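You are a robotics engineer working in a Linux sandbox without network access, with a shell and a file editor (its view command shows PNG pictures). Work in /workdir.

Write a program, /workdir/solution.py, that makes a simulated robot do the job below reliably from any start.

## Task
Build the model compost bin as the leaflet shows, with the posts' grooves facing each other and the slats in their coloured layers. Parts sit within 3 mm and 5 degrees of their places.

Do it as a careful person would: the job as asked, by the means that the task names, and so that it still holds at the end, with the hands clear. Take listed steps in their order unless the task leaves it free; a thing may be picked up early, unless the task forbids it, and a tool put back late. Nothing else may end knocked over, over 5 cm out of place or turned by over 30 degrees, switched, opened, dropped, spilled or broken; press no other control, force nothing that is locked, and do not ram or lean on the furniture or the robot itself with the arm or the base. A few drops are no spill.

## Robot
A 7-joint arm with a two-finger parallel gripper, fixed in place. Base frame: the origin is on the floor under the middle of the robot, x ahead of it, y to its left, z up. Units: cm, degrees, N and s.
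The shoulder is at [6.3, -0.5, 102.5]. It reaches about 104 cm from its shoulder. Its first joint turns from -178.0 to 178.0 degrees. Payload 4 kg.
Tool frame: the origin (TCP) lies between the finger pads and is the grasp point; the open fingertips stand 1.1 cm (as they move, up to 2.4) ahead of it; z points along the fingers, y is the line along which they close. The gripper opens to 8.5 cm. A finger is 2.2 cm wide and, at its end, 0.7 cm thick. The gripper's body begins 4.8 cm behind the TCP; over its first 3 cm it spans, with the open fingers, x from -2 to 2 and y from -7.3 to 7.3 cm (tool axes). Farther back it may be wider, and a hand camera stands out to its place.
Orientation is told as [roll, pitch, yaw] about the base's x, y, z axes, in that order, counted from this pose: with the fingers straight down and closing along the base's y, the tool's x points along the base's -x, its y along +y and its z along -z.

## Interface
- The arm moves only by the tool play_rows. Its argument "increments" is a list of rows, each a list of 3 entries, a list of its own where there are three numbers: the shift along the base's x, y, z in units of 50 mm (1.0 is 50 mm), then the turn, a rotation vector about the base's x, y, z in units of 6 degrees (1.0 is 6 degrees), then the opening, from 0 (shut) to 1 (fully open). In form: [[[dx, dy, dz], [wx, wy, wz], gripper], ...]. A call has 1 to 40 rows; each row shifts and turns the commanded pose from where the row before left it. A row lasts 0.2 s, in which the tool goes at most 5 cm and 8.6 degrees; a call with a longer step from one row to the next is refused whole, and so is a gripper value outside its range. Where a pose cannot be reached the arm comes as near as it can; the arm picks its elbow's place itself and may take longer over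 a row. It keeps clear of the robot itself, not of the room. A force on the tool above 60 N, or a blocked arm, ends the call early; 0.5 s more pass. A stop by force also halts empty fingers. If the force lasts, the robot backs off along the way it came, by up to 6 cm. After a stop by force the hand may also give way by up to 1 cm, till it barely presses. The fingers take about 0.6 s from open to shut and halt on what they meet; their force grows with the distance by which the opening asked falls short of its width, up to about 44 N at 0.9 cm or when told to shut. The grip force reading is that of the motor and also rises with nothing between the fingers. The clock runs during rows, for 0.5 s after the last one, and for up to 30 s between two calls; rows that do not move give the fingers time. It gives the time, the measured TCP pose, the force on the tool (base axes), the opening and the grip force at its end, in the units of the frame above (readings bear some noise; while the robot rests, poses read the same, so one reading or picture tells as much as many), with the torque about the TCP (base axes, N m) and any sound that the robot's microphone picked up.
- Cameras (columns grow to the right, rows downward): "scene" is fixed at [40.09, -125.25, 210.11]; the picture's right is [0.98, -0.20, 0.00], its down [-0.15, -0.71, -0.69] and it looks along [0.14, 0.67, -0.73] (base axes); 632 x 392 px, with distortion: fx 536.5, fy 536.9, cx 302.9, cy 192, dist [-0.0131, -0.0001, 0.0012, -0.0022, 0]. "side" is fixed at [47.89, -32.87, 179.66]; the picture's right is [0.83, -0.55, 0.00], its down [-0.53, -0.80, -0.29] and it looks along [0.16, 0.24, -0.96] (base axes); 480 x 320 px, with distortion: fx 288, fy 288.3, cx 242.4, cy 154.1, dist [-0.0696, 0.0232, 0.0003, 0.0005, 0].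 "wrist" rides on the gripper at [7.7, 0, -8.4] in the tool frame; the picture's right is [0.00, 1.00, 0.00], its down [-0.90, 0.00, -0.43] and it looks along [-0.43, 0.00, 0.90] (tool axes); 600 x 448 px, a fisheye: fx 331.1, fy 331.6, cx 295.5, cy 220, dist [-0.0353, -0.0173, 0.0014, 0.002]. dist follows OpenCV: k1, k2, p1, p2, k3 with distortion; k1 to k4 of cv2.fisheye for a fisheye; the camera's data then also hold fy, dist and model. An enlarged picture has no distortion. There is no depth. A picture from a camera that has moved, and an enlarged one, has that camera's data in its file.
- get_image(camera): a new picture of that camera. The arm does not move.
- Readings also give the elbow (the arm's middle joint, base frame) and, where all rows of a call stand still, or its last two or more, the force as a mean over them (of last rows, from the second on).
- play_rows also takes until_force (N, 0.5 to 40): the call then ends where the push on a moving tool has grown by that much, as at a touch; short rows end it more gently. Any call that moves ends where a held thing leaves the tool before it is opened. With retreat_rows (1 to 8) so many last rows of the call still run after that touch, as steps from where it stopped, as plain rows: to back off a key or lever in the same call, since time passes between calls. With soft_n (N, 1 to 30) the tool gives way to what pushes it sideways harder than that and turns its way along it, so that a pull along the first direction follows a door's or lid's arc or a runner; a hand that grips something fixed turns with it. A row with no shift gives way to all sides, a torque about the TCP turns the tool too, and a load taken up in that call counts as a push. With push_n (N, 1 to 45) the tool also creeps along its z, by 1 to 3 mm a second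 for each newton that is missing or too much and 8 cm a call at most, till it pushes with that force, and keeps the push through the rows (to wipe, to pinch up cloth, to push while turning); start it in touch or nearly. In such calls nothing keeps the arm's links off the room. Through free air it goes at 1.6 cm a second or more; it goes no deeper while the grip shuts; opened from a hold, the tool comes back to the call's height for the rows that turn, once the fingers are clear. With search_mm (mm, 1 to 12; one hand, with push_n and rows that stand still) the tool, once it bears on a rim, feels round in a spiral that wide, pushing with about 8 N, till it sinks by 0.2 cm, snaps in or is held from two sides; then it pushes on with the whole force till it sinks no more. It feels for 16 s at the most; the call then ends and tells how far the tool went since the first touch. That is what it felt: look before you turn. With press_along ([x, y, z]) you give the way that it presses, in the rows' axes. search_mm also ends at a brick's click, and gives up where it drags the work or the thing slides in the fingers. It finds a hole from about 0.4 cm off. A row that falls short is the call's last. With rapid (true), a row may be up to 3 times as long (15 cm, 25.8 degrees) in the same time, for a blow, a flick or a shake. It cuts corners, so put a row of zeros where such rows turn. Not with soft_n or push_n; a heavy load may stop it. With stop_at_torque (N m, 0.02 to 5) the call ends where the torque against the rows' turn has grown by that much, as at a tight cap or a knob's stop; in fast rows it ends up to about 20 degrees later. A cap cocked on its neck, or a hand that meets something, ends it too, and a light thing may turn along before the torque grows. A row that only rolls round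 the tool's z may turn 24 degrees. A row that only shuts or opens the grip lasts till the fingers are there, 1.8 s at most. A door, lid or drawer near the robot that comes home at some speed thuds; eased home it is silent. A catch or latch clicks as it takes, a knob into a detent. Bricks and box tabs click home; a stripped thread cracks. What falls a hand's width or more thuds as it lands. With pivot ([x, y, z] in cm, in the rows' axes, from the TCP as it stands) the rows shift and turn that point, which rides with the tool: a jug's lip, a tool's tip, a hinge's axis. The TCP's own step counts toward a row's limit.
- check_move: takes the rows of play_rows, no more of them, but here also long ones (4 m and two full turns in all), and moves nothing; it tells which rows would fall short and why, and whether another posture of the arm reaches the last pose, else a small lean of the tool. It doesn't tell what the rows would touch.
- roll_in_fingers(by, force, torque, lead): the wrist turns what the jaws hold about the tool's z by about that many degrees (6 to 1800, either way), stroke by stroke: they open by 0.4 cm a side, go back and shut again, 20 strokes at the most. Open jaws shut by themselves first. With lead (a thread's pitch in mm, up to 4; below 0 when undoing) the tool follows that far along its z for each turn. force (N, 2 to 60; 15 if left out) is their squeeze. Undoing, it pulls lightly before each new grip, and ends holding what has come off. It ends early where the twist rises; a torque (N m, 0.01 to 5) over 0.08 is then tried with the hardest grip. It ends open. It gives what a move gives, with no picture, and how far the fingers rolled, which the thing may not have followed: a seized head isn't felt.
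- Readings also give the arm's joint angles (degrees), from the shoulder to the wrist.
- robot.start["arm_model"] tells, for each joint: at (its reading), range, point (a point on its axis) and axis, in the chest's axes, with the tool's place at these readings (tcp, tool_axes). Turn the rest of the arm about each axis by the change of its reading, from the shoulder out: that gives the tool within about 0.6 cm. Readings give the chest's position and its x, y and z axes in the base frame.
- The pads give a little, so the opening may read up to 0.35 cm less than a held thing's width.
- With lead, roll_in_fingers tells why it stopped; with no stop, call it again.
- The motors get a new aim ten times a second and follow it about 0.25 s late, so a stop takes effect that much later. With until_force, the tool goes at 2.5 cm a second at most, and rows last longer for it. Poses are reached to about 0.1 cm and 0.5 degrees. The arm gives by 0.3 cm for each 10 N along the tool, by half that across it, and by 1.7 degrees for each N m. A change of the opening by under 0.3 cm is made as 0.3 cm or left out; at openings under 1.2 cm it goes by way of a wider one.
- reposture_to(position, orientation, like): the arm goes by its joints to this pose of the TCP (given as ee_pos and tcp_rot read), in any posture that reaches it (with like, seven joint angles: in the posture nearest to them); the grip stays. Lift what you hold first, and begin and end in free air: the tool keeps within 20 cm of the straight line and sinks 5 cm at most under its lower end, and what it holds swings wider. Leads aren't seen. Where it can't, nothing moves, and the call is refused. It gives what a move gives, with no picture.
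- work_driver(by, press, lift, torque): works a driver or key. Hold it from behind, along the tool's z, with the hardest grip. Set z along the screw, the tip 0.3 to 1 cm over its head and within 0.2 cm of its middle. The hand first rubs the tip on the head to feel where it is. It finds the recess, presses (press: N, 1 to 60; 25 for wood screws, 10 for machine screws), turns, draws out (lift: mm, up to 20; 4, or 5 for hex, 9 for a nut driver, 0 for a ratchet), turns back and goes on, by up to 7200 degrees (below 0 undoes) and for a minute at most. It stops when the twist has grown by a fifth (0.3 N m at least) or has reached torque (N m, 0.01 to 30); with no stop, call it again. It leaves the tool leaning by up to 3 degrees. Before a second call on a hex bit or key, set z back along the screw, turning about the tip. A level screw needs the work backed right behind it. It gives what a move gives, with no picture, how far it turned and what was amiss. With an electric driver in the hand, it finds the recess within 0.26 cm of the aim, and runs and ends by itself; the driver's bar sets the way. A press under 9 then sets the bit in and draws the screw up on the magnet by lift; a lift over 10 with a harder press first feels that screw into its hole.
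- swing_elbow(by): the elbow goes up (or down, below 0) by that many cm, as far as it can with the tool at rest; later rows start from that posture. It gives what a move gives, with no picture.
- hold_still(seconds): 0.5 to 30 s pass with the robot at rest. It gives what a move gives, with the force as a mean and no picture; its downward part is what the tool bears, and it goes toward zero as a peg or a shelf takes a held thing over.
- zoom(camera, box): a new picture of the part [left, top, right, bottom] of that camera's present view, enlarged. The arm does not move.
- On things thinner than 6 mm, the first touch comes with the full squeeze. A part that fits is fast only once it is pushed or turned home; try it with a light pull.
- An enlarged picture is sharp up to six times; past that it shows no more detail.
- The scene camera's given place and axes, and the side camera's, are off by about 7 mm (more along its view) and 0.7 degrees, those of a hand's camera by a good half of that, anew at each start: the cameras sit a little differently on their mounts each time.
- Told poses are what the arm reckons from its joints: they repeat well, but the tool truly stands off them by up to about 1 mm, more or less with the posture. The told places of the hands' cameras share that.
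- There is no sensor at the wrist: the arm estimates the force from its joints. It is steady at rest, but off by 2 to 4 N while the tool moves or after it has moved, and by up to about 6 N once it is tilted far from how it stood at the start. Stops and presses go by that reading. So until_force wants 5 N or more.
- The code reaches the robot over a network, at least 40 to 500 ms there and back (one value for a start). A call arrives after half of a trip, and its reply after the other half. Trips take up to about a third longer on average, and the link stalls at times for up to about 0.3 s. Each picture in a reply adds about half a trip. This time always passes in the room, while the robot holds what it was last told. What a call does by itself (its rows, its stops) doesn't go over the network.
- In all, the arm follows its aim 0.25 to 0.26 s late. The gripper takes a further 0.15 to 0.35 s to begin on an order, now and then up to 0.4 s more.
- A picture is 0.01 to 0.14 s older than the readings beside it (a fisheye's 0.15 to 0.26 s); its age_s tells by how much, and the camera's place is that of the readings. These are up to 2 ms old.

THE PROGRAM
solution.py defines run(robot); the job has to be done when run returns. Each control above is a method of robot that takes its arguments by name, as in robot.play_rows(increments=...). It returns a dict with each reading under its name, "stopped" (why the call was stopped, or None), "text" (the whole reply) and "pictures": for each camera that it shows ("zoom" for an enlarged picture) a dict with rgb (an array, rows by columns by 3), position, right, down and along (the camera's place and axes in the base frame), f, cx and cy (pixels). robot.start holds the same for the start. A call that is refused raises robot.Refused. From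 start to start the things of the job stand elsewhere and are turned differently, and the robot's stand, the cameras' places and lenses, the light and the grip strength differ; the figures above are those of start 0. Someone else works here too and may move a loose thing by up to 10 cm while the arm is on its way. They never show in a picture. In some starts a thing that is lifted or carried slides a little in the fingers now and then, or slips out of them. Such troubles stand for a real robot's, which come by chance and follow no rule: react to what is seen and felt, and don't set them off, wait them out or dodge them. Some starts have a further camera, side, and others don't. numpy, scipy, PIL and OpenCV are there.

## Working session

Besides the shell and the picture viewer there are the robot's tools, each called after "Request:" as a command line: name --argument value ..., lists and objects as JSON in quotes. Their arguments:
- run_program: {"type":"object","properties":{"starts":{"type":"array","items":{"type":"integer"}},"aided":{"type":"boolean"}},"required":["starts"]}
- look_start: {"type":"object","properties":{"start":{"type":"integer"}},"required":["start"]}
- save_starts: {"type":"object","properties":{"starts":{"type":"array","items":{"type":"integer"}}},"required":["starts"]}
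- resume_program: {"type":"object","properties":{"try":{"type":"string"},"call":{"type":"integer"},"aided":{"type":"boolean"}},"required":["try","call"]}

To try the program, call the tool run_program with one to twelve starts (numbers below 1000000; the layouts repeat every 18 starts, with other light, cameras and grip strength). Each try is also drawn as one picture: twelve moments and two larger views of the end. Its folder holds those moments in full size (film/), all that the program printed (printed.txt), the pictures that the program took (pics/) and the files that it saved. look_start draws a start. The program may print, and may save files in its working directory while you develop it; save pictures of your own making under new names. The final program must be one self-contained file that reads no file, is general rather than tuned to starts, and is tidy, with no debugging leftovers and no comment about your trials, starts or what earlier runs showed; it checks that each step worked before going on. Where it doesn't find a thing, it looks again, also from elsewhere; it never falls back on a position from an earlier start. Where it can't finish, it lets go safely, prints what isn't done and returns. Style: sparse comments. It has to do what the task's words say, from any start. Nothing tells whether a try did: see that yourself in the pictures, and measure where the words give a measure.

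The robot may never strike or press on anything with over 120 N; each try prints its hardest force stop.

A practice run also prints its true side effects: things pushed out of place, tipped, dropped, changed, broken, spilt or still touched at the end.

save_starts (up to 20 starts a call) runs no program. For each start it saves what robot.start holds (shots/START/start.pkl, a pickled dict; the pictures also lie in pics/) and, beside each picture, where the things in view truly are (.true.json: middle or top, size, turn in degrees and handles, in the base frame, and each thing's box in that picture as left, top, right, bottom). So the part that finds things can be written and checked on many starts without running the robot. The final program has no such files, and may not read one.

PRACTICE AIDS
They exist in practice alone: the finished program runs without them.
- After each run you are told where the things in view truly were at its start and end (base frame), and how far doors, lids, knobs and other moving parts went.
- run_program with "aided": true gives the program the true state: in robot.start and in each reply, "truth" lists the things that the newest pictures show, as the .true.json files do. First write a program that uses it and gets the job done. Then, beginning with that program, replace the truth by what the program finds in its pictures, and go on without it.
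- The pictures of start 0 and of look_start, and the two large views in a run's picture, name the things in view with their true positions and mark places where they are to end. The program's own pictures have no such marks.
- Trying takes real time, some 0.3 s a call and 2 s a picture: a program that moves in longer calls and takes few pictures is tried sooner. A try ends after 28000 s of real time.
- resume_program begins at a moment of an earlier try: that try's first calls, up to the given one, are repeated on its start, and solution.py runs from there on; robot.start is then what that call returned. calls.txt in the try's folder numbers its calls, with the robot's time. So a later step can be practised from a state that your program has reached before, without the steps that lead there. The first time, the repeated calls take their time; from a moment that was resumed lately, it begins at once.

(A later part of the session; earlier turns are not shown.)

View /workdir/view/t.png

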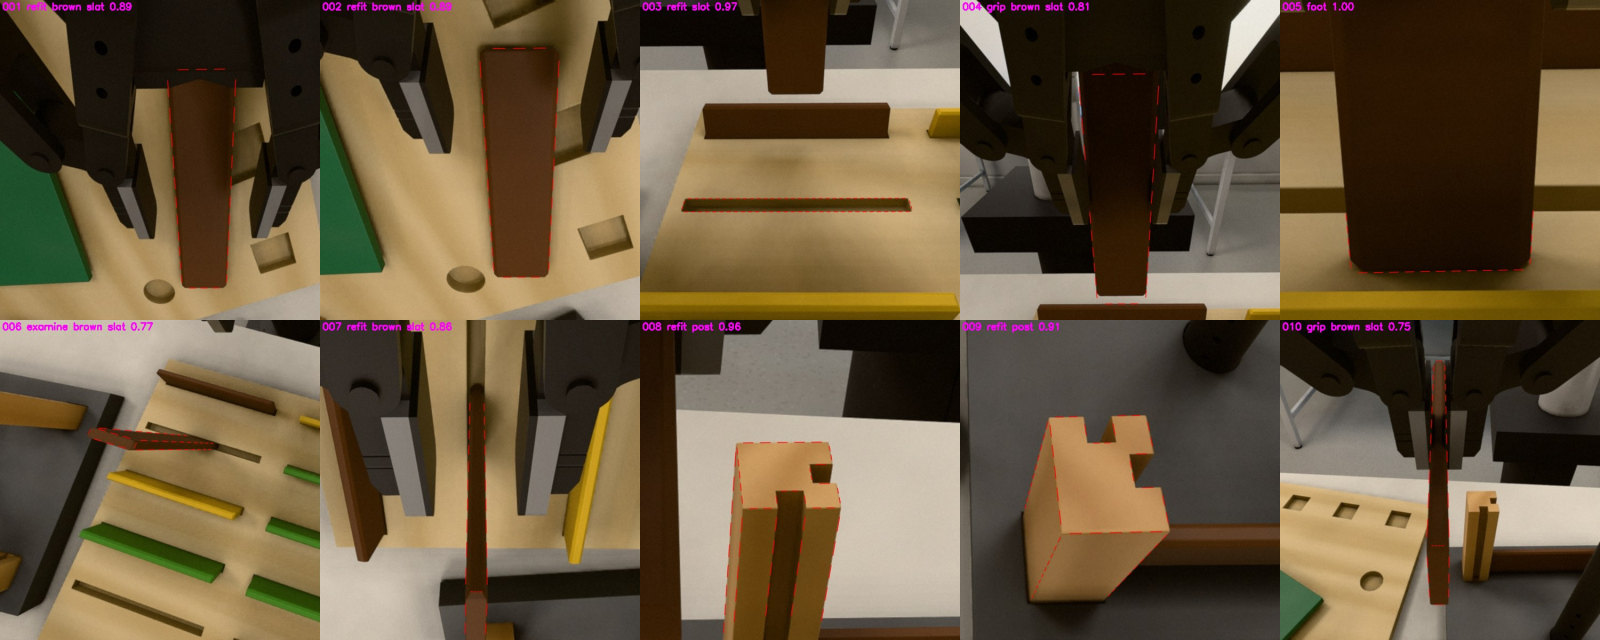

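```bash
cd /workdir; ls; wc -l src/*.py; tail -30 runs/034_start110/calls.txt; tail -40 runs/034_start110/log.txt
```

```text
__pycache__
an.sh
ba.py
ba2.py
build.py
cal.pkl
col.py
data.py
devlib.py
dump.py
e1.py
e10.py
e2.py
e3.py
e4.py
e5.py
e6.py
e7.py
e8.py
e9.py
ed.py
ends.py
ev.pkl
exp1.py
final_v2f.py
final_v2g.py
fm.py
grips.pkl
gs.py
lint.py
loc_cases.pkl
mont.py
montage.py
o1.txt
o2.txt
off.py
pics
runs
sh.py
shots
slatgrips.pkl
sol.py
sol_before.py
solution.py
src
src_v1
src_v2a
src_v2b
src_v2c
src_v2d
src_v2e
src_v2f
src_v2g
st_end.py
start0
summ.py
t1.py
t2.py
t3.py
t4.py
t5.py
t6.py
t66.py
t7.py
t8.py
t9.py
t_110.py
t_a.py
t_amb.py
t_b.py
t_board.py
t_cal.py
t_cs.py
t_det.py
t_ds.py
t_ev.py
t_ev2.py
t_ex.py
t_ex2.py
t_exp.py
t_fl.py
t_gr.py
t_gr2.py
t_gr3.py
t_gr4.py
t_gr5.py
t_gr6.py
t_lat.py
t_loc.py
t_loc2.py
t_loc3.py
t_lv.py
t_lv2.py
t_ortho.py
t_plan.py
t_s.py
t_slip.py
t_slot.py
t_st.py
t_sw.py
t_sw2.py
t_tab.py
t_th.py
t_th2.py
t_tint.py
t_tip0.py
t_tip1.py
t_tip2.py
t_tip3.py
t_tip4.py
t_tip5.py
t_w.py
t_w2.py
tints.pkl
view
vis0.py
   292 src/a_geom.py
   238 src/b_vision.py
   162 src/c_detect.py
   161 src/d_arm.py
   229 src/e_plan.py
   557 src/f_scene.py
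   519 src/g_job.py
   214 src/z_dbg.py
  2372 total
435 1052.7 s play_rows
436 1053.0 s zoom
437 1055.3 s play_rows
438 1057.0 s play_rows
439 1057.3 s zoom
440 1061.0 s play_rows
441 1062.4 s play_rows
442 1062.7 s zoom
443 1066.2 s play_rows
444 1067.8 s play_rows
445 1068.1 s zoom
446 1080.8 s play_rows
447 1085.0 s play_rows
448 1086.7 s play_rows
449 1089.2 s play_rows
450 1090.6 s play_rows
451 1090.9 s zoom
452 1093.2 s play_rows
453 1095.1 s play_rows
454 1095.4 s zoom
455 1099.1 s play_rows
456 1100.5 s play_rows
457 1100.8 s zoom
458 1104.4 s play_rows
459 1106.0 s play_rows
460 1106.3 s zoom
461 1119.6 s play_rows
462 1123.8 s play_rows
463 1125.7 s play_rows
464 1128.5 s play_rows
        colour brown slat 0.98 edges 0.76
        colour brown slat 0.98 edges 0.76
        colour brown slat 0.00 edges 0.03
        colour brown slat 0.98 edges 0.78
  [067] examine brown slat share 0.78 shot 100 [ 81.28 -10.08  74.27] -90.1 moved [ 0.   -0.02  0.37  0.02  1.06  0.06]
   keep brown slat 0.78 gap -0.03 [ 79.68 -10.08  74.27] [-0. -1. -0.] [-1.  0.  0.] 
TROUBLE Trouble('the hand cannot get at the brown slat') t 992.1 call 415 [ 70.08 -21.91  87.69]
   lump brown slat [ 79.68 -10.08  75.6 ] shots 100 104 (array([ 79.31, -10.07,  76.64]), array([-0.  , -1.  , -0.01]))
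        colour brown slat 0.98 edges 0.89
        colour brown slat 0.98 edges 0.89
        colour brown slat 0.98 edges 0.89
        colour brown slat 0.98 edges 0.89
        colour brown slat 0.98 edges 0.89
        colour brown slat 0.98 edges 0.89
        colour brown slat 0.98 edges 0.89
  [068] examine brown slat share 0.89 shot 104 [ 78.06 -10.06  74.27] 89.9 moved [-0.02 -0.01  0.43  0.03  2.13  0.02]
   keep brown slat 0.89 gap -0.03 [ 79.66 -10.06  74.27] [0. 1. 0.] [-1.  0.  0.] 
TROUBLE Trouble('the hand cannot get at the brown slat') t 1031.5 call 430 [ 70.15 -21.86  87.67]
   lump brown slat [ 79.66 -10.06  75.6 ] shots 104 108 (array([ 79.31, -10.1 ,  76.64]), array([-0.  , -1.  , -0.01]))
        colour brown slat 0.98 edges 0.89
        colour brown slat 0.98 edges 0.89
        colour brown slat 0.98 edges 0.89
        colour brown slat 0.98 edges 0.89
        colour brown slat 0.98 edges 0.89
        colour brown slat 0.98 edges 0.89
        colour brown slat 0.98 edges 0.89
  [069] examine brown slat share 0.89 shot 108 [ 81.26 -10.08  74.23] -90.1 moved [-0.02 -0.01  0.34  0.03  0.79 -0.  ]
   keep brown slat 0.89 gap -0.07 [ 79.66 -10.08  74.23] [-0. -1. -0.] [-1.  0.  0.] 
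TROUBLE Trouble('the hand cannot get at the brown slat') t 1067.8 call 445 [ 70.08 -21.92  87.68]
   lump brown slat [ 79.66 -10.08  75.6 ] shots 108 112 (array([ 79.31, -10.08,  76.65]), array([-0.  , -1.  , -0.01]))
        colour brown slat 0.98 edges 0.86
        colour brown slat 0.98 edges 0.86
        colour brown slat 0.98 edges 0.86
        colour brown slat 0.98 edges 0.86
        colour brown slat 0.98 edges 0.86
        colour brown slat 0.98 edges 0.86
        colour brown slat 0.98 edges 0.89
  [070] examine brown slat share 0.89 shot 112 [ 81.27 -10.07  74.25] -90.1 moved [-0.02 -0.01  0.35  0.05  1.05  0.11]
   keep brown slat 0.89 gap -0.05 [ 79.67 -10.06  74.26] [-0. -1. -0.] [-1.  0.  0.] 
TROUBLE Trouble('the hand cannot get at the brown slat') t 1106.0 call 460 [ 70.08 -21.86  87.68]
```

```bash
cd /workdir; cat src/g_job.py
```

```text
# ---------------------------------------------------------------- choosing the next move

STAGES = [[('post', k) for k in range(4)], [('tube',)], *[[('slat', k, layer) for k in range(4)] for layer in range(3)],
          [('lid',)], [('thermometer',)]]
LIFT = {'post': 2.5, 'tube': 2.5, 'slat': 3.8, 'lid': 2.5, 'thermometer': 2.5}
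LYING = {'post': ry(90), 'tube': ry(90), 'slat': rx(90), 'lid': rz(0), 'thermometer': ry(90 - REST_TILT)}
REGRASP, HARD, DEAD_END, ANY_COST = 8.0, 24.0, 45.0, 80.0
Drag = namedtuple('Drag', 'at shift')


class Site:
    """Where a part goes: the landmarks that fix the place, how deep the part sinks in, and the cost from there on."""

    def __init__(self, goal, depth=0.0, landmarks=(), key=None, settled=None):
        self.goal, self.depth, self.landmarks, self.key, self.settled, self.cost = goal, depth, landmarks, key, settled or goal, 0.0

    def goals(self, kind):
        return self.goal() @ (yaws(4) if kind == 'post' and not self.key else TWINS[kind])


def upright_at(point, heading):
    return pose(point, rz(heading))


def recess(kind, T, depth, key=None, posture=np.eye(4)):
    mouth = Part(kind, T)
    return Site(lambda: upright_at(mouth.T[:3, 3] - depth * UP, bearing(mouth.T[:3, 0])) @ posture, depth, [mouth], key)


def reach_of(part):
    return norm((part.middle - SHOULDER)[:2])


def handled(part):
    """The pose to take a part in: a far slat is tipped towards the robot within the play of its slot."""
    away = carry(inv(part.T), SHOULDER)[1]
    if part.kind != 'slat' or not part.upright or abs(away) < 69:
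        return part.T
    return part.T @ pose(0.55 * UP, rx(-4 * np.sign(away))) @ pose(-0.55 * UP)


def label(key):
    return '%s slat' % COLOURS[key[2]] if key[0] == 'slat' else key[0]


class Planner(Finder):
    def __init__(self, robot):
        super().__init__(robot)
        self.failed_grasps, self.rescues = [], 3

    def site(self, key):
        kind, base = key[0], self.base.T
        level = base[2, 3]
        if kind == 'post':
            a, b = CORNERS[key[1]]
            return recess('socket', base @ pose([PITCH * a, PITCH * b, 0], rz(90 * key[1])), SOCKET_DEPTH, key)
        if kind == 'tube':
            return recess('hole', base, SOCKET_DEPTH, key)
        if kind == 'slat':
            posts = [self.built['post', k % 4] for k in (key[1], key[1] + 1)]

            def in_grooves():
                a, b = carry(posts[0].T, [0.8, 0, POST_H]), carry(posts[1].T, [0, 0.8, POST_H])
                return upright_at([*(a + b)[:2] / 2, level + SLAT_H * key[2]], bearing(b - a))

            return Site(in_grooves, POST_H - SOCKET_DEPTH - SLAT_H * key[2], posts, key)
        tube = self.built['tube',]
        height, depth = (POST_H, TUBE_H - POST_H) if kind == 'lid' else (TUBE_H, STEM_L)
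        return Site(lambda: upright_at([*carry(tube.T, TUBE_H * UP)[:2], level - SOCKET_DEPTH + height], bearing(base[:3, 0])),
                    depth, [tube], key)

    def to_do(self):
        return [key for keys in STAGES for key in keys if key not in self.built]

    def open_sites(self):
        keys = next((keys for keys in STAGES if any(k not in self.built for k in keys)), [])
        return [self.site(k) for k in keys if k not in self.built]

    def adopt(self):
        """Counts the loose parts that sit in their places as built."""
        for site, part in itertools.product(self.open_sites(), self.loose):
            if part.name == label(site.key) and part in self.loose and site.key not in self.built:
                goal, T = site.goal(), part.T
                if part.kind == 'slat':  # the grooves hide its ends, and leave it no play lengthwise
                    T = shifted(T, -np.clip(carry(inv(goal), part.middle)[0], -1.2, 1.2) * goal[:3, 0])
                off = Solids(placed(goal, part.shape.solids)).distances(carry(T, part.shape.skin)).min(0).max()
                if off < 0.4 and (part.kind != 'post' or norm(difference(goal, T)[1]) < 5):
                    log('  adopted', site.key, '%.2f' % off, np.r_[difference(nearest(site.goals(part.kind), part.T), part.T)])  #DBG
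                    self.loose.remove(part)
                    self.built[site.key], part.T = part, T
                    return self.adopt()

    def things(self, part):
        return [s for p in self.parts() if p is not part and p.kind not in FLAT for s in p.solids()]

    def room_for(self, part, axes):
        """The part's pose with these axes on the roomiest free place, if there is any."""
        holes = [s for r in self.recesses() for s in r.solids(0.6)] if part.kind == 'thermometer' else []
        things, T, found = Solids(self.things(part) + holes), resting(part.shape, axes), []
        for flat in self.flats()[part.kind not in ('post', 'tube'):]:
            for step in itertools.product(np.linspace(-0.8, 0.8, 9), np.linspace(-0.8, 0.8, 9), [0]):
                place = carry(flat.T, step * flat.shape.solids[0][1])
                points = carry(shifted(T, place), part.shape.skin)
                room = things.gap(points, 8.0) if over(flat, points, -0.2).all() else 0
                if room > 1.0:
                    found.append((self.hazard(place) + strain(pose(place + 5 * UP, attitude(0))) - room / 2, place))
        return shifted(T, min(found, key=lambda f: f[0])[1]) if found else None

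    def empty_recesses(self, part):
        things = Solids(self.things(part))
        return [r for r in self.recesses() if r.kind == RECESSES[part.kind] and things.gap(r.skin + UP) > 0.8]

    def rests(self, part):
        """Sites to put a part down and take it anew, each list a step further from the bin."""
        if part.kind in RECESSES:
            empty = sorted(self.empty_recesses(part), key=lambda r: abs(reach_of(r) - 52))
            yield [recess(r.kind, r.T, SLOT_DEPTH) for r in empty[:4]]
            if part.kind == 'slat' or part.T[2, 2] < -0.9:
                on_end = resting(part.shape, ry(-90) if part.kind == 'slat' else rx(180))
                yield [recess(r.kind, r.T, SLOT_DEPTH, None, on_end) for r in empty]
        sites = []
        for heading in range(0, {'slat': 180, 'lid': 90}.get(part.kind, 360), 30):
            T = self.room_for(part, rz(heading) @ LYING[part.kind])
            if T is not None:
                sites.append(Site(lambda T=T: T))
                if part.kind == 'thermometer' and part.T[2, 2] < -0.5:
                    rim = -DIAL_R * T[2, :3] * [1, 1, 0]
                    tip_up = T @ pose(rim, ry(REST_TILT + 10)) @ pose(-rim)
                    tip_up = raised(tip_up, carry(T, part.shape.skin)[:, 2].min() - carry(tip_up, part.shape.skin)[:, 2].min())
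                    sites.append(Site(lambda T=tip_up: T, settled=lambda T=T: T))
        yield sites

    def clearance(self, part, T):
        """How far a part must rise from T to come free."""
        world, points = self.world(part), carry(T, part.shape.skin)
        return next((h for h in np.arange(LIFT[part.kind], 12, 0.5) if world.gap(points + h * UP) > 0.1), LIFT[part.kind])

    def transfer(self, part, T, sites, bound):
        """Cost, grasp, goal and site of the cheapest move of a part from T, or as it is held."""
        options = [(goal, site) for site in sites if site.cost < bound for goal in site.goals(part.kind)]
        if not options:
            return None
        world, grasps = self.world(part), GRASPS[part.kind]
        if T is None:
            grasps, lift, around = Grasp(inv(self.grip)[None], [self.arm.width], np.zeros(1)), 0, None
        else:
            lift, around = self.clearance(part, T), world.plus(placed(T, part.shape.solids))
            for failed in self.failed_grasps:
                unlike = norm((T @ grasps.G - failed) * [3, 3, 3, 0.5], axis=(1, 2))
                grasps = grasps._replace(cost=grasps.cost + 6 * np.exp(-unlike ** 2))
        best = best_transfer(T, lift, grasps, [goal for goal, _ in options], [site.cost for _, site in options],
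                             sites[0].depth, around, world, bound)
        return best and (*best[:2], *options[best[2]])

    def journey(self, part, T, sites, direct=True):
        """The first move of the cheapest way to one of the sites, with as many rests as it takes."""
        levels = [sites]
        best = self.transfer(part, T, sites, ANY_COST) if direct else None
        rests = self.rests(part)
        while not best or best[0] > REGRASP * len(levels):
            level = next(rests, None)
            if level is None:
                break
            for rest in level:
                onward = DEAD_END
                for later in levels:
                    onward = (self.transfer(part, rest.settled(), later, onward) or [onward])[0]
                rest.cost = REGRASP + onward
            levels.append(level)
            best = self.transfer(part, T, level, best[0] if best else ANY_COST) or best
        return best

    def make_room(self, stuck):
        """A move that takes a slat away from a part that the hand cannot get at, or frees a near slot for a parked one."""
        def distance(thing):
            return reach_of(thing) if stuck.parked else Solids(thing.solids()).gap(stuck.skin, 30.0)

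        slats = [p for p in self.loose if p.kind == 'slat' and p.upright and p is not stuck and (stuck.parked or distance(p) < 9)]
        for slat in sorted(slats, key=distance):
            sites = []
            for r in self.empty_recesses(slat):
                if distance(r) > distance(slat) + 3:
                    sites.append(recess(r.kind, r.T, SLOT_DEPTH))
                    sites[-1].cost = 40 / distance(r)
            move = self.transfer(slat, handled(slat), sites, ANY_COST)
            if move:
                return slat, move
        return None

    def free_shifts(self, part):
        """The shifts that a low part can make on its floor, the most promising first."""
        world, points, found = self.world(part), part.skin + 0.3 * UP, []
        things, least = Solids(self.things(part)), min(0.1, world.gap(points) - 0.05)
        if least < -0.3 or np.ptp(points[:, 2]) > 4:
            return []
        for way in unit(ring(1, 0, 18)[:, 0]):
            for length in range(1, 15):
                shift = length * way
                if (world.gap(points + shift) < least or self.floor(part.middle + shift + way) != self.floor(part.middle)
                        or way[0] < 0 and (points + shift)[:, 0].min() < self.front()):
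                    break
                if length % 2 == 0:
                    room = things.gap(points + shift, 7.0) + things.gap(part.middle[None] + shift, 9.0)
                    found.append((length / 3 - room + self.hazard(part.middle + shift) / 5, shift))
        return [shift for _, shift in sorted(found, key=lambda f: f[0])]

    def drag_for(self, part, sites):
        """How the shut fingertips can draw a part to where the hand gets at it."""
        world, length = self.world(part), np.ptp(part.shape.skin, axis=0).argmax()
        spots = part.middle + np.outer([0, -2, 2, -4, 4] if part.kind == 'slat' else [0], part.T[:3, length]) + 5 * UP
        if part.kind == 'thermometer':
            spots = carry(part.T, [[0, 0, DIAL_H / 2]]) + 5 * UP
        spots = spots - np.outer(Solids(part.solids()).hit(spots, -UP), UP)
        leans, tries = range(-40, 41, 10), 12
        poses = np.array([raised(backed(pose(spot, attitude(heading, lean)), fingertip(0)), 1.1 * abs(np.sin(np.radians(lean))))
                          for spot in spots for heading in range(0, 360, 15) for lean in leans])
        costs = effort(poses, BACK_OFF) + norm(poses[:, :2, 3] - part.middle[:2], axis=1) / 4
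        poses = [poses[k] for k in np.argsort(costs) if costs[k] < ANY_COST
                 and cramped(world, [backed(poses[k], d) for d in (0, 2.5, BACK_OFF)], 0) < 2]
        for shift in self.free_shifts(part):
            at = next((T for T in poses if strain(shifted(T, shift)) < 4 and cramped(
                world, line(T, shifted(T, shift), shifted(T, shift + 4 * UP)), 0) < 2), None)
            if at is not None:
                if self.journey(part, shifted(part.T, 0.85 * shift), sites):
                    return Drag(at, shift)
                tries -= 1
            if not tries:
                break
        return None

    def rescue(self):
        """A move that gets the thermometer out of a corner that the finished bin would close."""
        part = next((p for p in self.loose if p.kind == 'thermometer'), None)
        if not part or not self.rescues or any(key[0] == 'slat' for key in self.built):
            return None
        loose, built, rests = self.loose, self.built, next(self.rests(part))
        self.loose, self.built = [part], dict(built)
        for key in self.to_do()[:-1]:
            self.built[key] = Part(key[0], self.site(key).goal())
        easy = (self.journey(part, part.T, self.open_sites()) or [HARD])[0] < HARD
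        for rest in [] if easy else rests:
            rest.cost = (self.transfer(part, rest.settled(), self.open_sites(), HARD) or [HARD])[0]
        self.loose, self.built = loose, built
        move = None if easy else self.transfer(part, part.T, rests, ANY_COST)
        self.rescues -= bool(move)
        return move and (part, move)

    def plan(self):
        """The part to move next and its move; stray parts go first, then the hardest to reach."""
        sites = self.open_sites()
        parts = sorted((p for p in self.loose if p.name == label(sites[0].key)),
                       key=lambda p: (not over(self.base, p.middle), p.upright, -reach_of(p)))
        if not parts:
            self.unsure = True
            raise Trouble('no %s is in view' % label(sites[0].key))
        for part in parts:
            move = self.journey(part, handled(part), sites)
            if move and part.parked and move[3].cost > DEAD_END:
                continue
            move = move or self.drag_for(part, sites)
            if move:
                return part, move
        plan = self.make_room(parts[0])
        if not plan:
            self.lose(parts[0])
            raise Trouble('the hand cannot get at the %s' % parts[0].name)
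        return plan


# ---------------------------------------------------------------- picking and placing

# The points of each part that enter first, and how far they may be off.
LEADING = {'post': (rectangle(1.2, 1.2, 0), 0.08), 'tube': ([[0, 0, 0]], 0.08), 'lid': ([[0, 0, 0]], 0.12),
           'slat': (rectangle(6.35, 0.3, 0), 0.18), 'thermometer': ([[0, 0, -STEM_L]], 0.25)}
PROBES = [(0, 0), (0, 0), (1, 0), (-1, 0), (0, 0.7), (0, -0.7), (2, 0), (-2, 0)]
MAX_SETBACKS, MAX_IDLE_STEPS = 5, 24


class Job(Planner):
    def pick(self, part, grasp):
        """Returns False, with the hand empty, if the part has to be planned for again."""
        arm = self.arm
        arm.set_opening(grasp.width + PLAY)
        if self.inspect(handled(part) @ grasp.G, [part]) > 1.0:
            return False
        seen_from, at = arm.tool, handled(part) @ grasp.G
        self.travel(backed(at, BACK_OFF))
        if norm(difference(seen_from, arm.tool)[0]) > 4:
            known, change = part.T, self.measure(part)
            if change is None or change > 0.6:
                self.lose(part)
                return False
            part.T = known

        def give_up(reason):
            arm.set_opening(grasp.width + PLAY)
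            self.held = None
            self.failed_grasps.append(at)
            self.lose(part)
            arm.move(backed(arm.aim, BACK_OFF), pace=1.5)
            raise Trouble(reason % part.name)

        to_the_floor = 0.22 if grasp.width in (SLAT_H, 2 * STEM_R) else 0.0
        if not arm.follow([raised(at, -to_the_floor)], 0.5, until_force=12):
            give_up('the hand met something on the way to the %s')
        arm.set_opening(0)
        log('  closed', arm.width, arm.reply['finger_force'], arm.force, np.r_[difference(at, arm.tool)])  #DBG
        if not max(0.1, grasp.width - 0.45) < arm.width < grasp.width + 0.25:
            give_up('the fingers missed the %s')
        self.held, self.grip = part, pose(carry(inv(arm.tool), at[:3, 3]) * [1, 0, 1]) @ inv(grasp.G)
        arm.loaded, part.parked, self.slack = True, False, 0.0
        way_out = self.clearance(part, part.T) * (handled(part)[:3, 2] if part.upright else UP)
        if not arm.follow([shifted(arm.aim, way_out)], 0.5, until_force=25):
            give_up('the %s did not come up with the hand')
        return True

    def drag(self, part, at, shift):
        arm = self.arm
        arm.set_opening(0)
        self.travel(backed(at, BACK_OFF))
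        self.lose(part)
        arm.follow([at, raised(at, -0.25)], 0.5, until_force=6)
        log('  touch', np.r_[difference(at, arm.tool)], arm.force)  #DBG
        if norm(difference(at, arm.tool)[0]) < 0.6:
            arm.follow([shifted(arm.aim, shift)], 0.5, push_n=7, press_along=[0, 0, -1])
            log('  dragged', shift, np.r_[difference(at, arm.tool)], arm.force)  #DBG
            arm.aim, part.T = arm.tool, shifted(part.T, shift)
        arm.move(raised(arm.aim, 4.0), pace=1.5)

    def lower(self, goal, depth):
        """Feels the held part in through the mouth and down; returns how high over its seat it stopped."""
        arm, middle = self.arm, self.held.shape.middle
        sag = arm.tool[2, 3] - arm.aim[2, 3]

        def height(tool):
            return (carry(tool @ self.grip, middle) - carry(goal, middle))[2]

        for level in [*np.arange(depth - 0.45, 0.5, -1.6), -0.25]:
            free = arm.follow([raised(arm.aim, level - height(arm.aim) - sag)], 0.3, until_force=14)
            log('    h %.2f' % level, np.r_[difference(arm.aim, arm.tool)], arm.force, arm.reply['wrist_torque'])  #DBG
            if not free or height(arm.tool) - level > 0.22 or self.held.kind == 'thermometer' and 2 < level < 6 and self.swung():
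                break
        return height(arm.tool)

    def check_grip(self, goal, depth, levelled=False):
        """Returns whether the held part sits as it did; gives up if the hand has no more room at the goal."""
        steady = self.measure_grip(levelled)
        way_in = line(raised(goal, depth) @ inv(self.grip), goal @ inv(self.grip))
        if not clear(way_in, hand_skin(self.arm.width), self.world(), -0.25):
            raise Trouble('the %s has shifted too far in the fingers' % self.held.name)
        return steady

    def square_up(self, goal, depth):
        """Rests a slat on the tops of its posts, which sets it level and at a known height in the fingers."""
        arm, outwards = self.arm, unit((goal[:3, 3] - self.base.middle) * [1, 1, 0])
        rest = shifted(goal, (depth + 0.06) * UP + 0.78 * outwards)
        self.travel(raised(rest, 1.5) @ inv(self.grip))
        arm.follow([raised(arm.aim, -3.0)], 0.3, until_force=12)
        x, y, z = (arm.tool @ self.grip)[:3, 3]
        log('   squared', (arm.tool @ self.grip - rest)[:3, 3], arm.force)  #DBG
        levelled = abs(z - rest[2, 3]) < 0.8
        if levelled:
            self.grip = inv(arm.tool) @ pose([x, y, rest[2, 3]], rest[:3, :3])
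        arm.move(raised(arm.aim, rest[2, 3] + 2.0 - (arm.aim @ self.grip)[2, 3]), pace=1.5)
        self.check_grip(goal, depth, levelled)

    def touch_down(self, slot, goal):
        """Stands a slat on end beside a slot: with its height known, a picture tells just where its foot is."""
        arm, shape = self.arm, SHAPES['foot']
        near_side = np.sign(carry(inv(slot.T), self.lens_at(goal @ inv(self.grip)).eye)[1]) * slot.T[:3, 1]
        self.travel(shifted(goal, (SLOT_DEPTH + 1.5) * UP + 1.5 * near_side) @ inv(self.grip))
        arm.follow([raised(arm.aim, -3.0)], 0.3, until_force=10)
        foot = carry(arm.tool @ self.grip @ inv(goal), raised(slot.T, -SLOT_DEPTH)[:3, 3])
        T = pose([*foot[:2], slot.T[2, 3]], slot.T[:3, :3])
        views = [self.picture(carry(T, shape.skin), 0.8, False)]
        found, share = fit(views, shape, scan(views, shape, [T], 1.2, 0.06)[0], RESTING * [1, 1, 0, 0, 0, 0.3], (), 0.15)
        show('foot', views, shape, pose(foot, T[:3, :3]), found, (), share)  #DBG
        self.grip = inv(arm.tool) @ shifted(arm.tool @ self.grip, (found if share > 0.6 else T)[:3, 3] - foot)
        arm.move(raised(arm.aim, 1.0), pace=1.5)

    def insert(self, site, goal):
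        arm, part = self.arm, self.held
        points, play = LEADING[part.kind]
        if slant(goal[:3, 2]) > 5:
            points = part.shape.skin[carry(resting(part.shape, goal[:3, :3]), part.shape.skin)[:, 2] < 0.05]
        for attempt, probe in enumerate(PROBES):
            if site.landmarks:
                self.inspect(raised(goal, site.depth) @ inv(self.grip), site.landmarks)
            else:
                self.travel(raised(goal, 3) @ inv(self.grip))
            goal = nearest(site.goals(part.kind), goal)
            if part.kind == 'thermometer' and site.key:  # the tip shows best against the plain lid
                self.travel(min((raised(goal, site.depth + 2.5) @ inv(self.grip) @ pose([0, y, 0]) for y in (4, -4)), key=strain))
            steady = self.check_grip(goal, site.depth) and not attempt
            steady = upset(self, steady)  #DBG
            if part.kind == 'slat' and site.key and not steady:
                self.square_up(goal, site.depth)
            elif part.kind == 'slat' and site.landmarks and arm.width > 2.7:
                self.touch_down(site.landmarks[0], goal)
            above = raised(goal, site.depth + 0.8) @ inv(self.grip)
            above = shifted(above, rz(bearing(above[:3, 1]) - 90) @ [*probe, 0] * play)
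            self.travel(above)
            if site.landmarks:
                arm.settle(above, carry(self.grip, points), 0.3 * play)
            short = self.lower(goal, site.depth)
            log('  lowered to %.2f' % short, probe)  #DBG
            if short < np.clip(0.4 * site.depth, 0.5, 0.9):
                return goal
            arm.follow([raised(arm.aim, above[2, 3] + 3.0 - arm.aim[2, 3])], 0.6)
            self.measure_grip()
        raise Trouble('the %s does not go in' % part.name)

    def release(self, T, rise):
        arm = self.arm
        arm.follow([raised(arm.aim, max(0.0, arm.tool[2, 3] - arm.aim[2, 3] - 0.05))])
        self.held.T, self.held = T, None
        arm.set_opening(arm.width + 1.0)
        arm.move(raised(arm.aim, rise), pace=1.5)

    def place(self, goal, site):
        """Puts the held part in a site, and looks at how it sits."""
        part = self.held
        part.hints = [part.T, goal]
        goal = self.insert(site, goal)
        tool = self.arm.tool
        self.release(site.settled() @ inv(site.goal()) @ goal, max(4.0, site.depth + 1.5) if part.kind == 'slat' else 4.0)
        part.parked = site.cost > DEAD_END
        if site.key:
            self.inspect(tool, [part], fitted=True)
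            self.adopt()
        if part in self.loose:
            self.lose(part)

    def let_go(self):
        """Lowers the held part till it touches, and opens the hand."""
        arm, part = self.arm, self.held
        low = carry(arm.aim, self.load())[:, 2].min()
        arm.follow([raised(arm.aim, TABLE - 0.3 - low)], 0.5, until_force=8)
        self.release(arm.tool @ self.grip, 4.0)
        self.lose(part)

    def put_down(self, anywhere):
        part, move = self.held, None
        if not anywhere:
            self.measure_grip()
            move = self.journey(part, None, self.open_sites(), False)
        note_move(self, part, move)  #DBG
        if move:
            return self.place(*move[2:])
        T = self.room_for(part, (self.arm.tool @ self.grip)[:3, :3])
        if T is not None:
            self.travel(raised(T, 3 + self.slack) @ inv(self.grip))
        self.let_go()

    def withdraw(self):
        """Raises the hand clear, and finds out whether it still holds its part."""
        arm, part = self.arm, self.held
        arm.loaded = False
        arm.follow([arm.aim] * 3)
        if part and arm.width < 0.1:
            part.hints, part.T, self.held = [part.T] + part.hints[-1:], arm.tool @ self.grip, None
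            self.lose(part)
        if self.held:
            arm.loaded = True
            arm.follow([raised(arm.aim, self.clearance(part, arm.tool @ self.grip))], 0.6, until_force=25)
        else:
            above = lifted(arm.aim, arm.aim[2, 3] + TABLE + 20 - carry(arm.aim, self.body())[:, 2].min())
            arm.follow([raised(arm.aim, 2.0)] + ([] if above is None else [above]), 2.0, until_force=25)

    def step(self):
        self.refresh()
        self.adopt()
        save_state(self)  #DBG
        if self.open_sites():
            part, move = self.rescue() or self.plan()
            note_move(self, part, move)  #DBG
            if isinstance(move, Drag):
                self.drag(part, *move)
            elif self.pick(part, move[1]):
                self.place(*move[2:])

    def build(self):
        """Works through the leaflet; returns why it gave up, if it did."""
        setbacks, idle, least, reason = 0, 0, len(self.to_do()), 'no headway'
        restore(self)  #DBG
        while self.to_do() and setbacks <= MAX_SETBACKS and idle <= MAX_IDLE_STEPS:
            try:
                if setbacks:
                    self.withdraw()
                if self.held:
                    self.put_down(setbacks > 2)
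                else:
                    self.step()
                setbacks = 0
            except Exception as trouble:
                log('TROUBLE', repr(trouble), 't', self.arm.reply['time_s'], 'call', DBG['calls'], self.arm.tool[:3, 3])  #DBG
                print('trouble:', trouble)  #DBG
                setbacks, reason = setbacks + 1, trouble
            idle, least = (0, len(self.to_do())) if len(self.to_do()) < least else (idle + 1, least)
        return reason

    def finish(self):
        for action in (self.withdraw, lambda: self.held and self.let_go(), self.withdraw):
                action()


def run(robot):
    robot = start_log(robot)  #DBG
    job = Job(robot)
    try:  #DBG
        reason = job.build()
        job.finish()
    finally:  #DBG
        end_log(job)  #DBG
    if job.to_do():
        print('Not done (%s): %s' % (reason, ', '.join(map(label, job.to_do()))))
```

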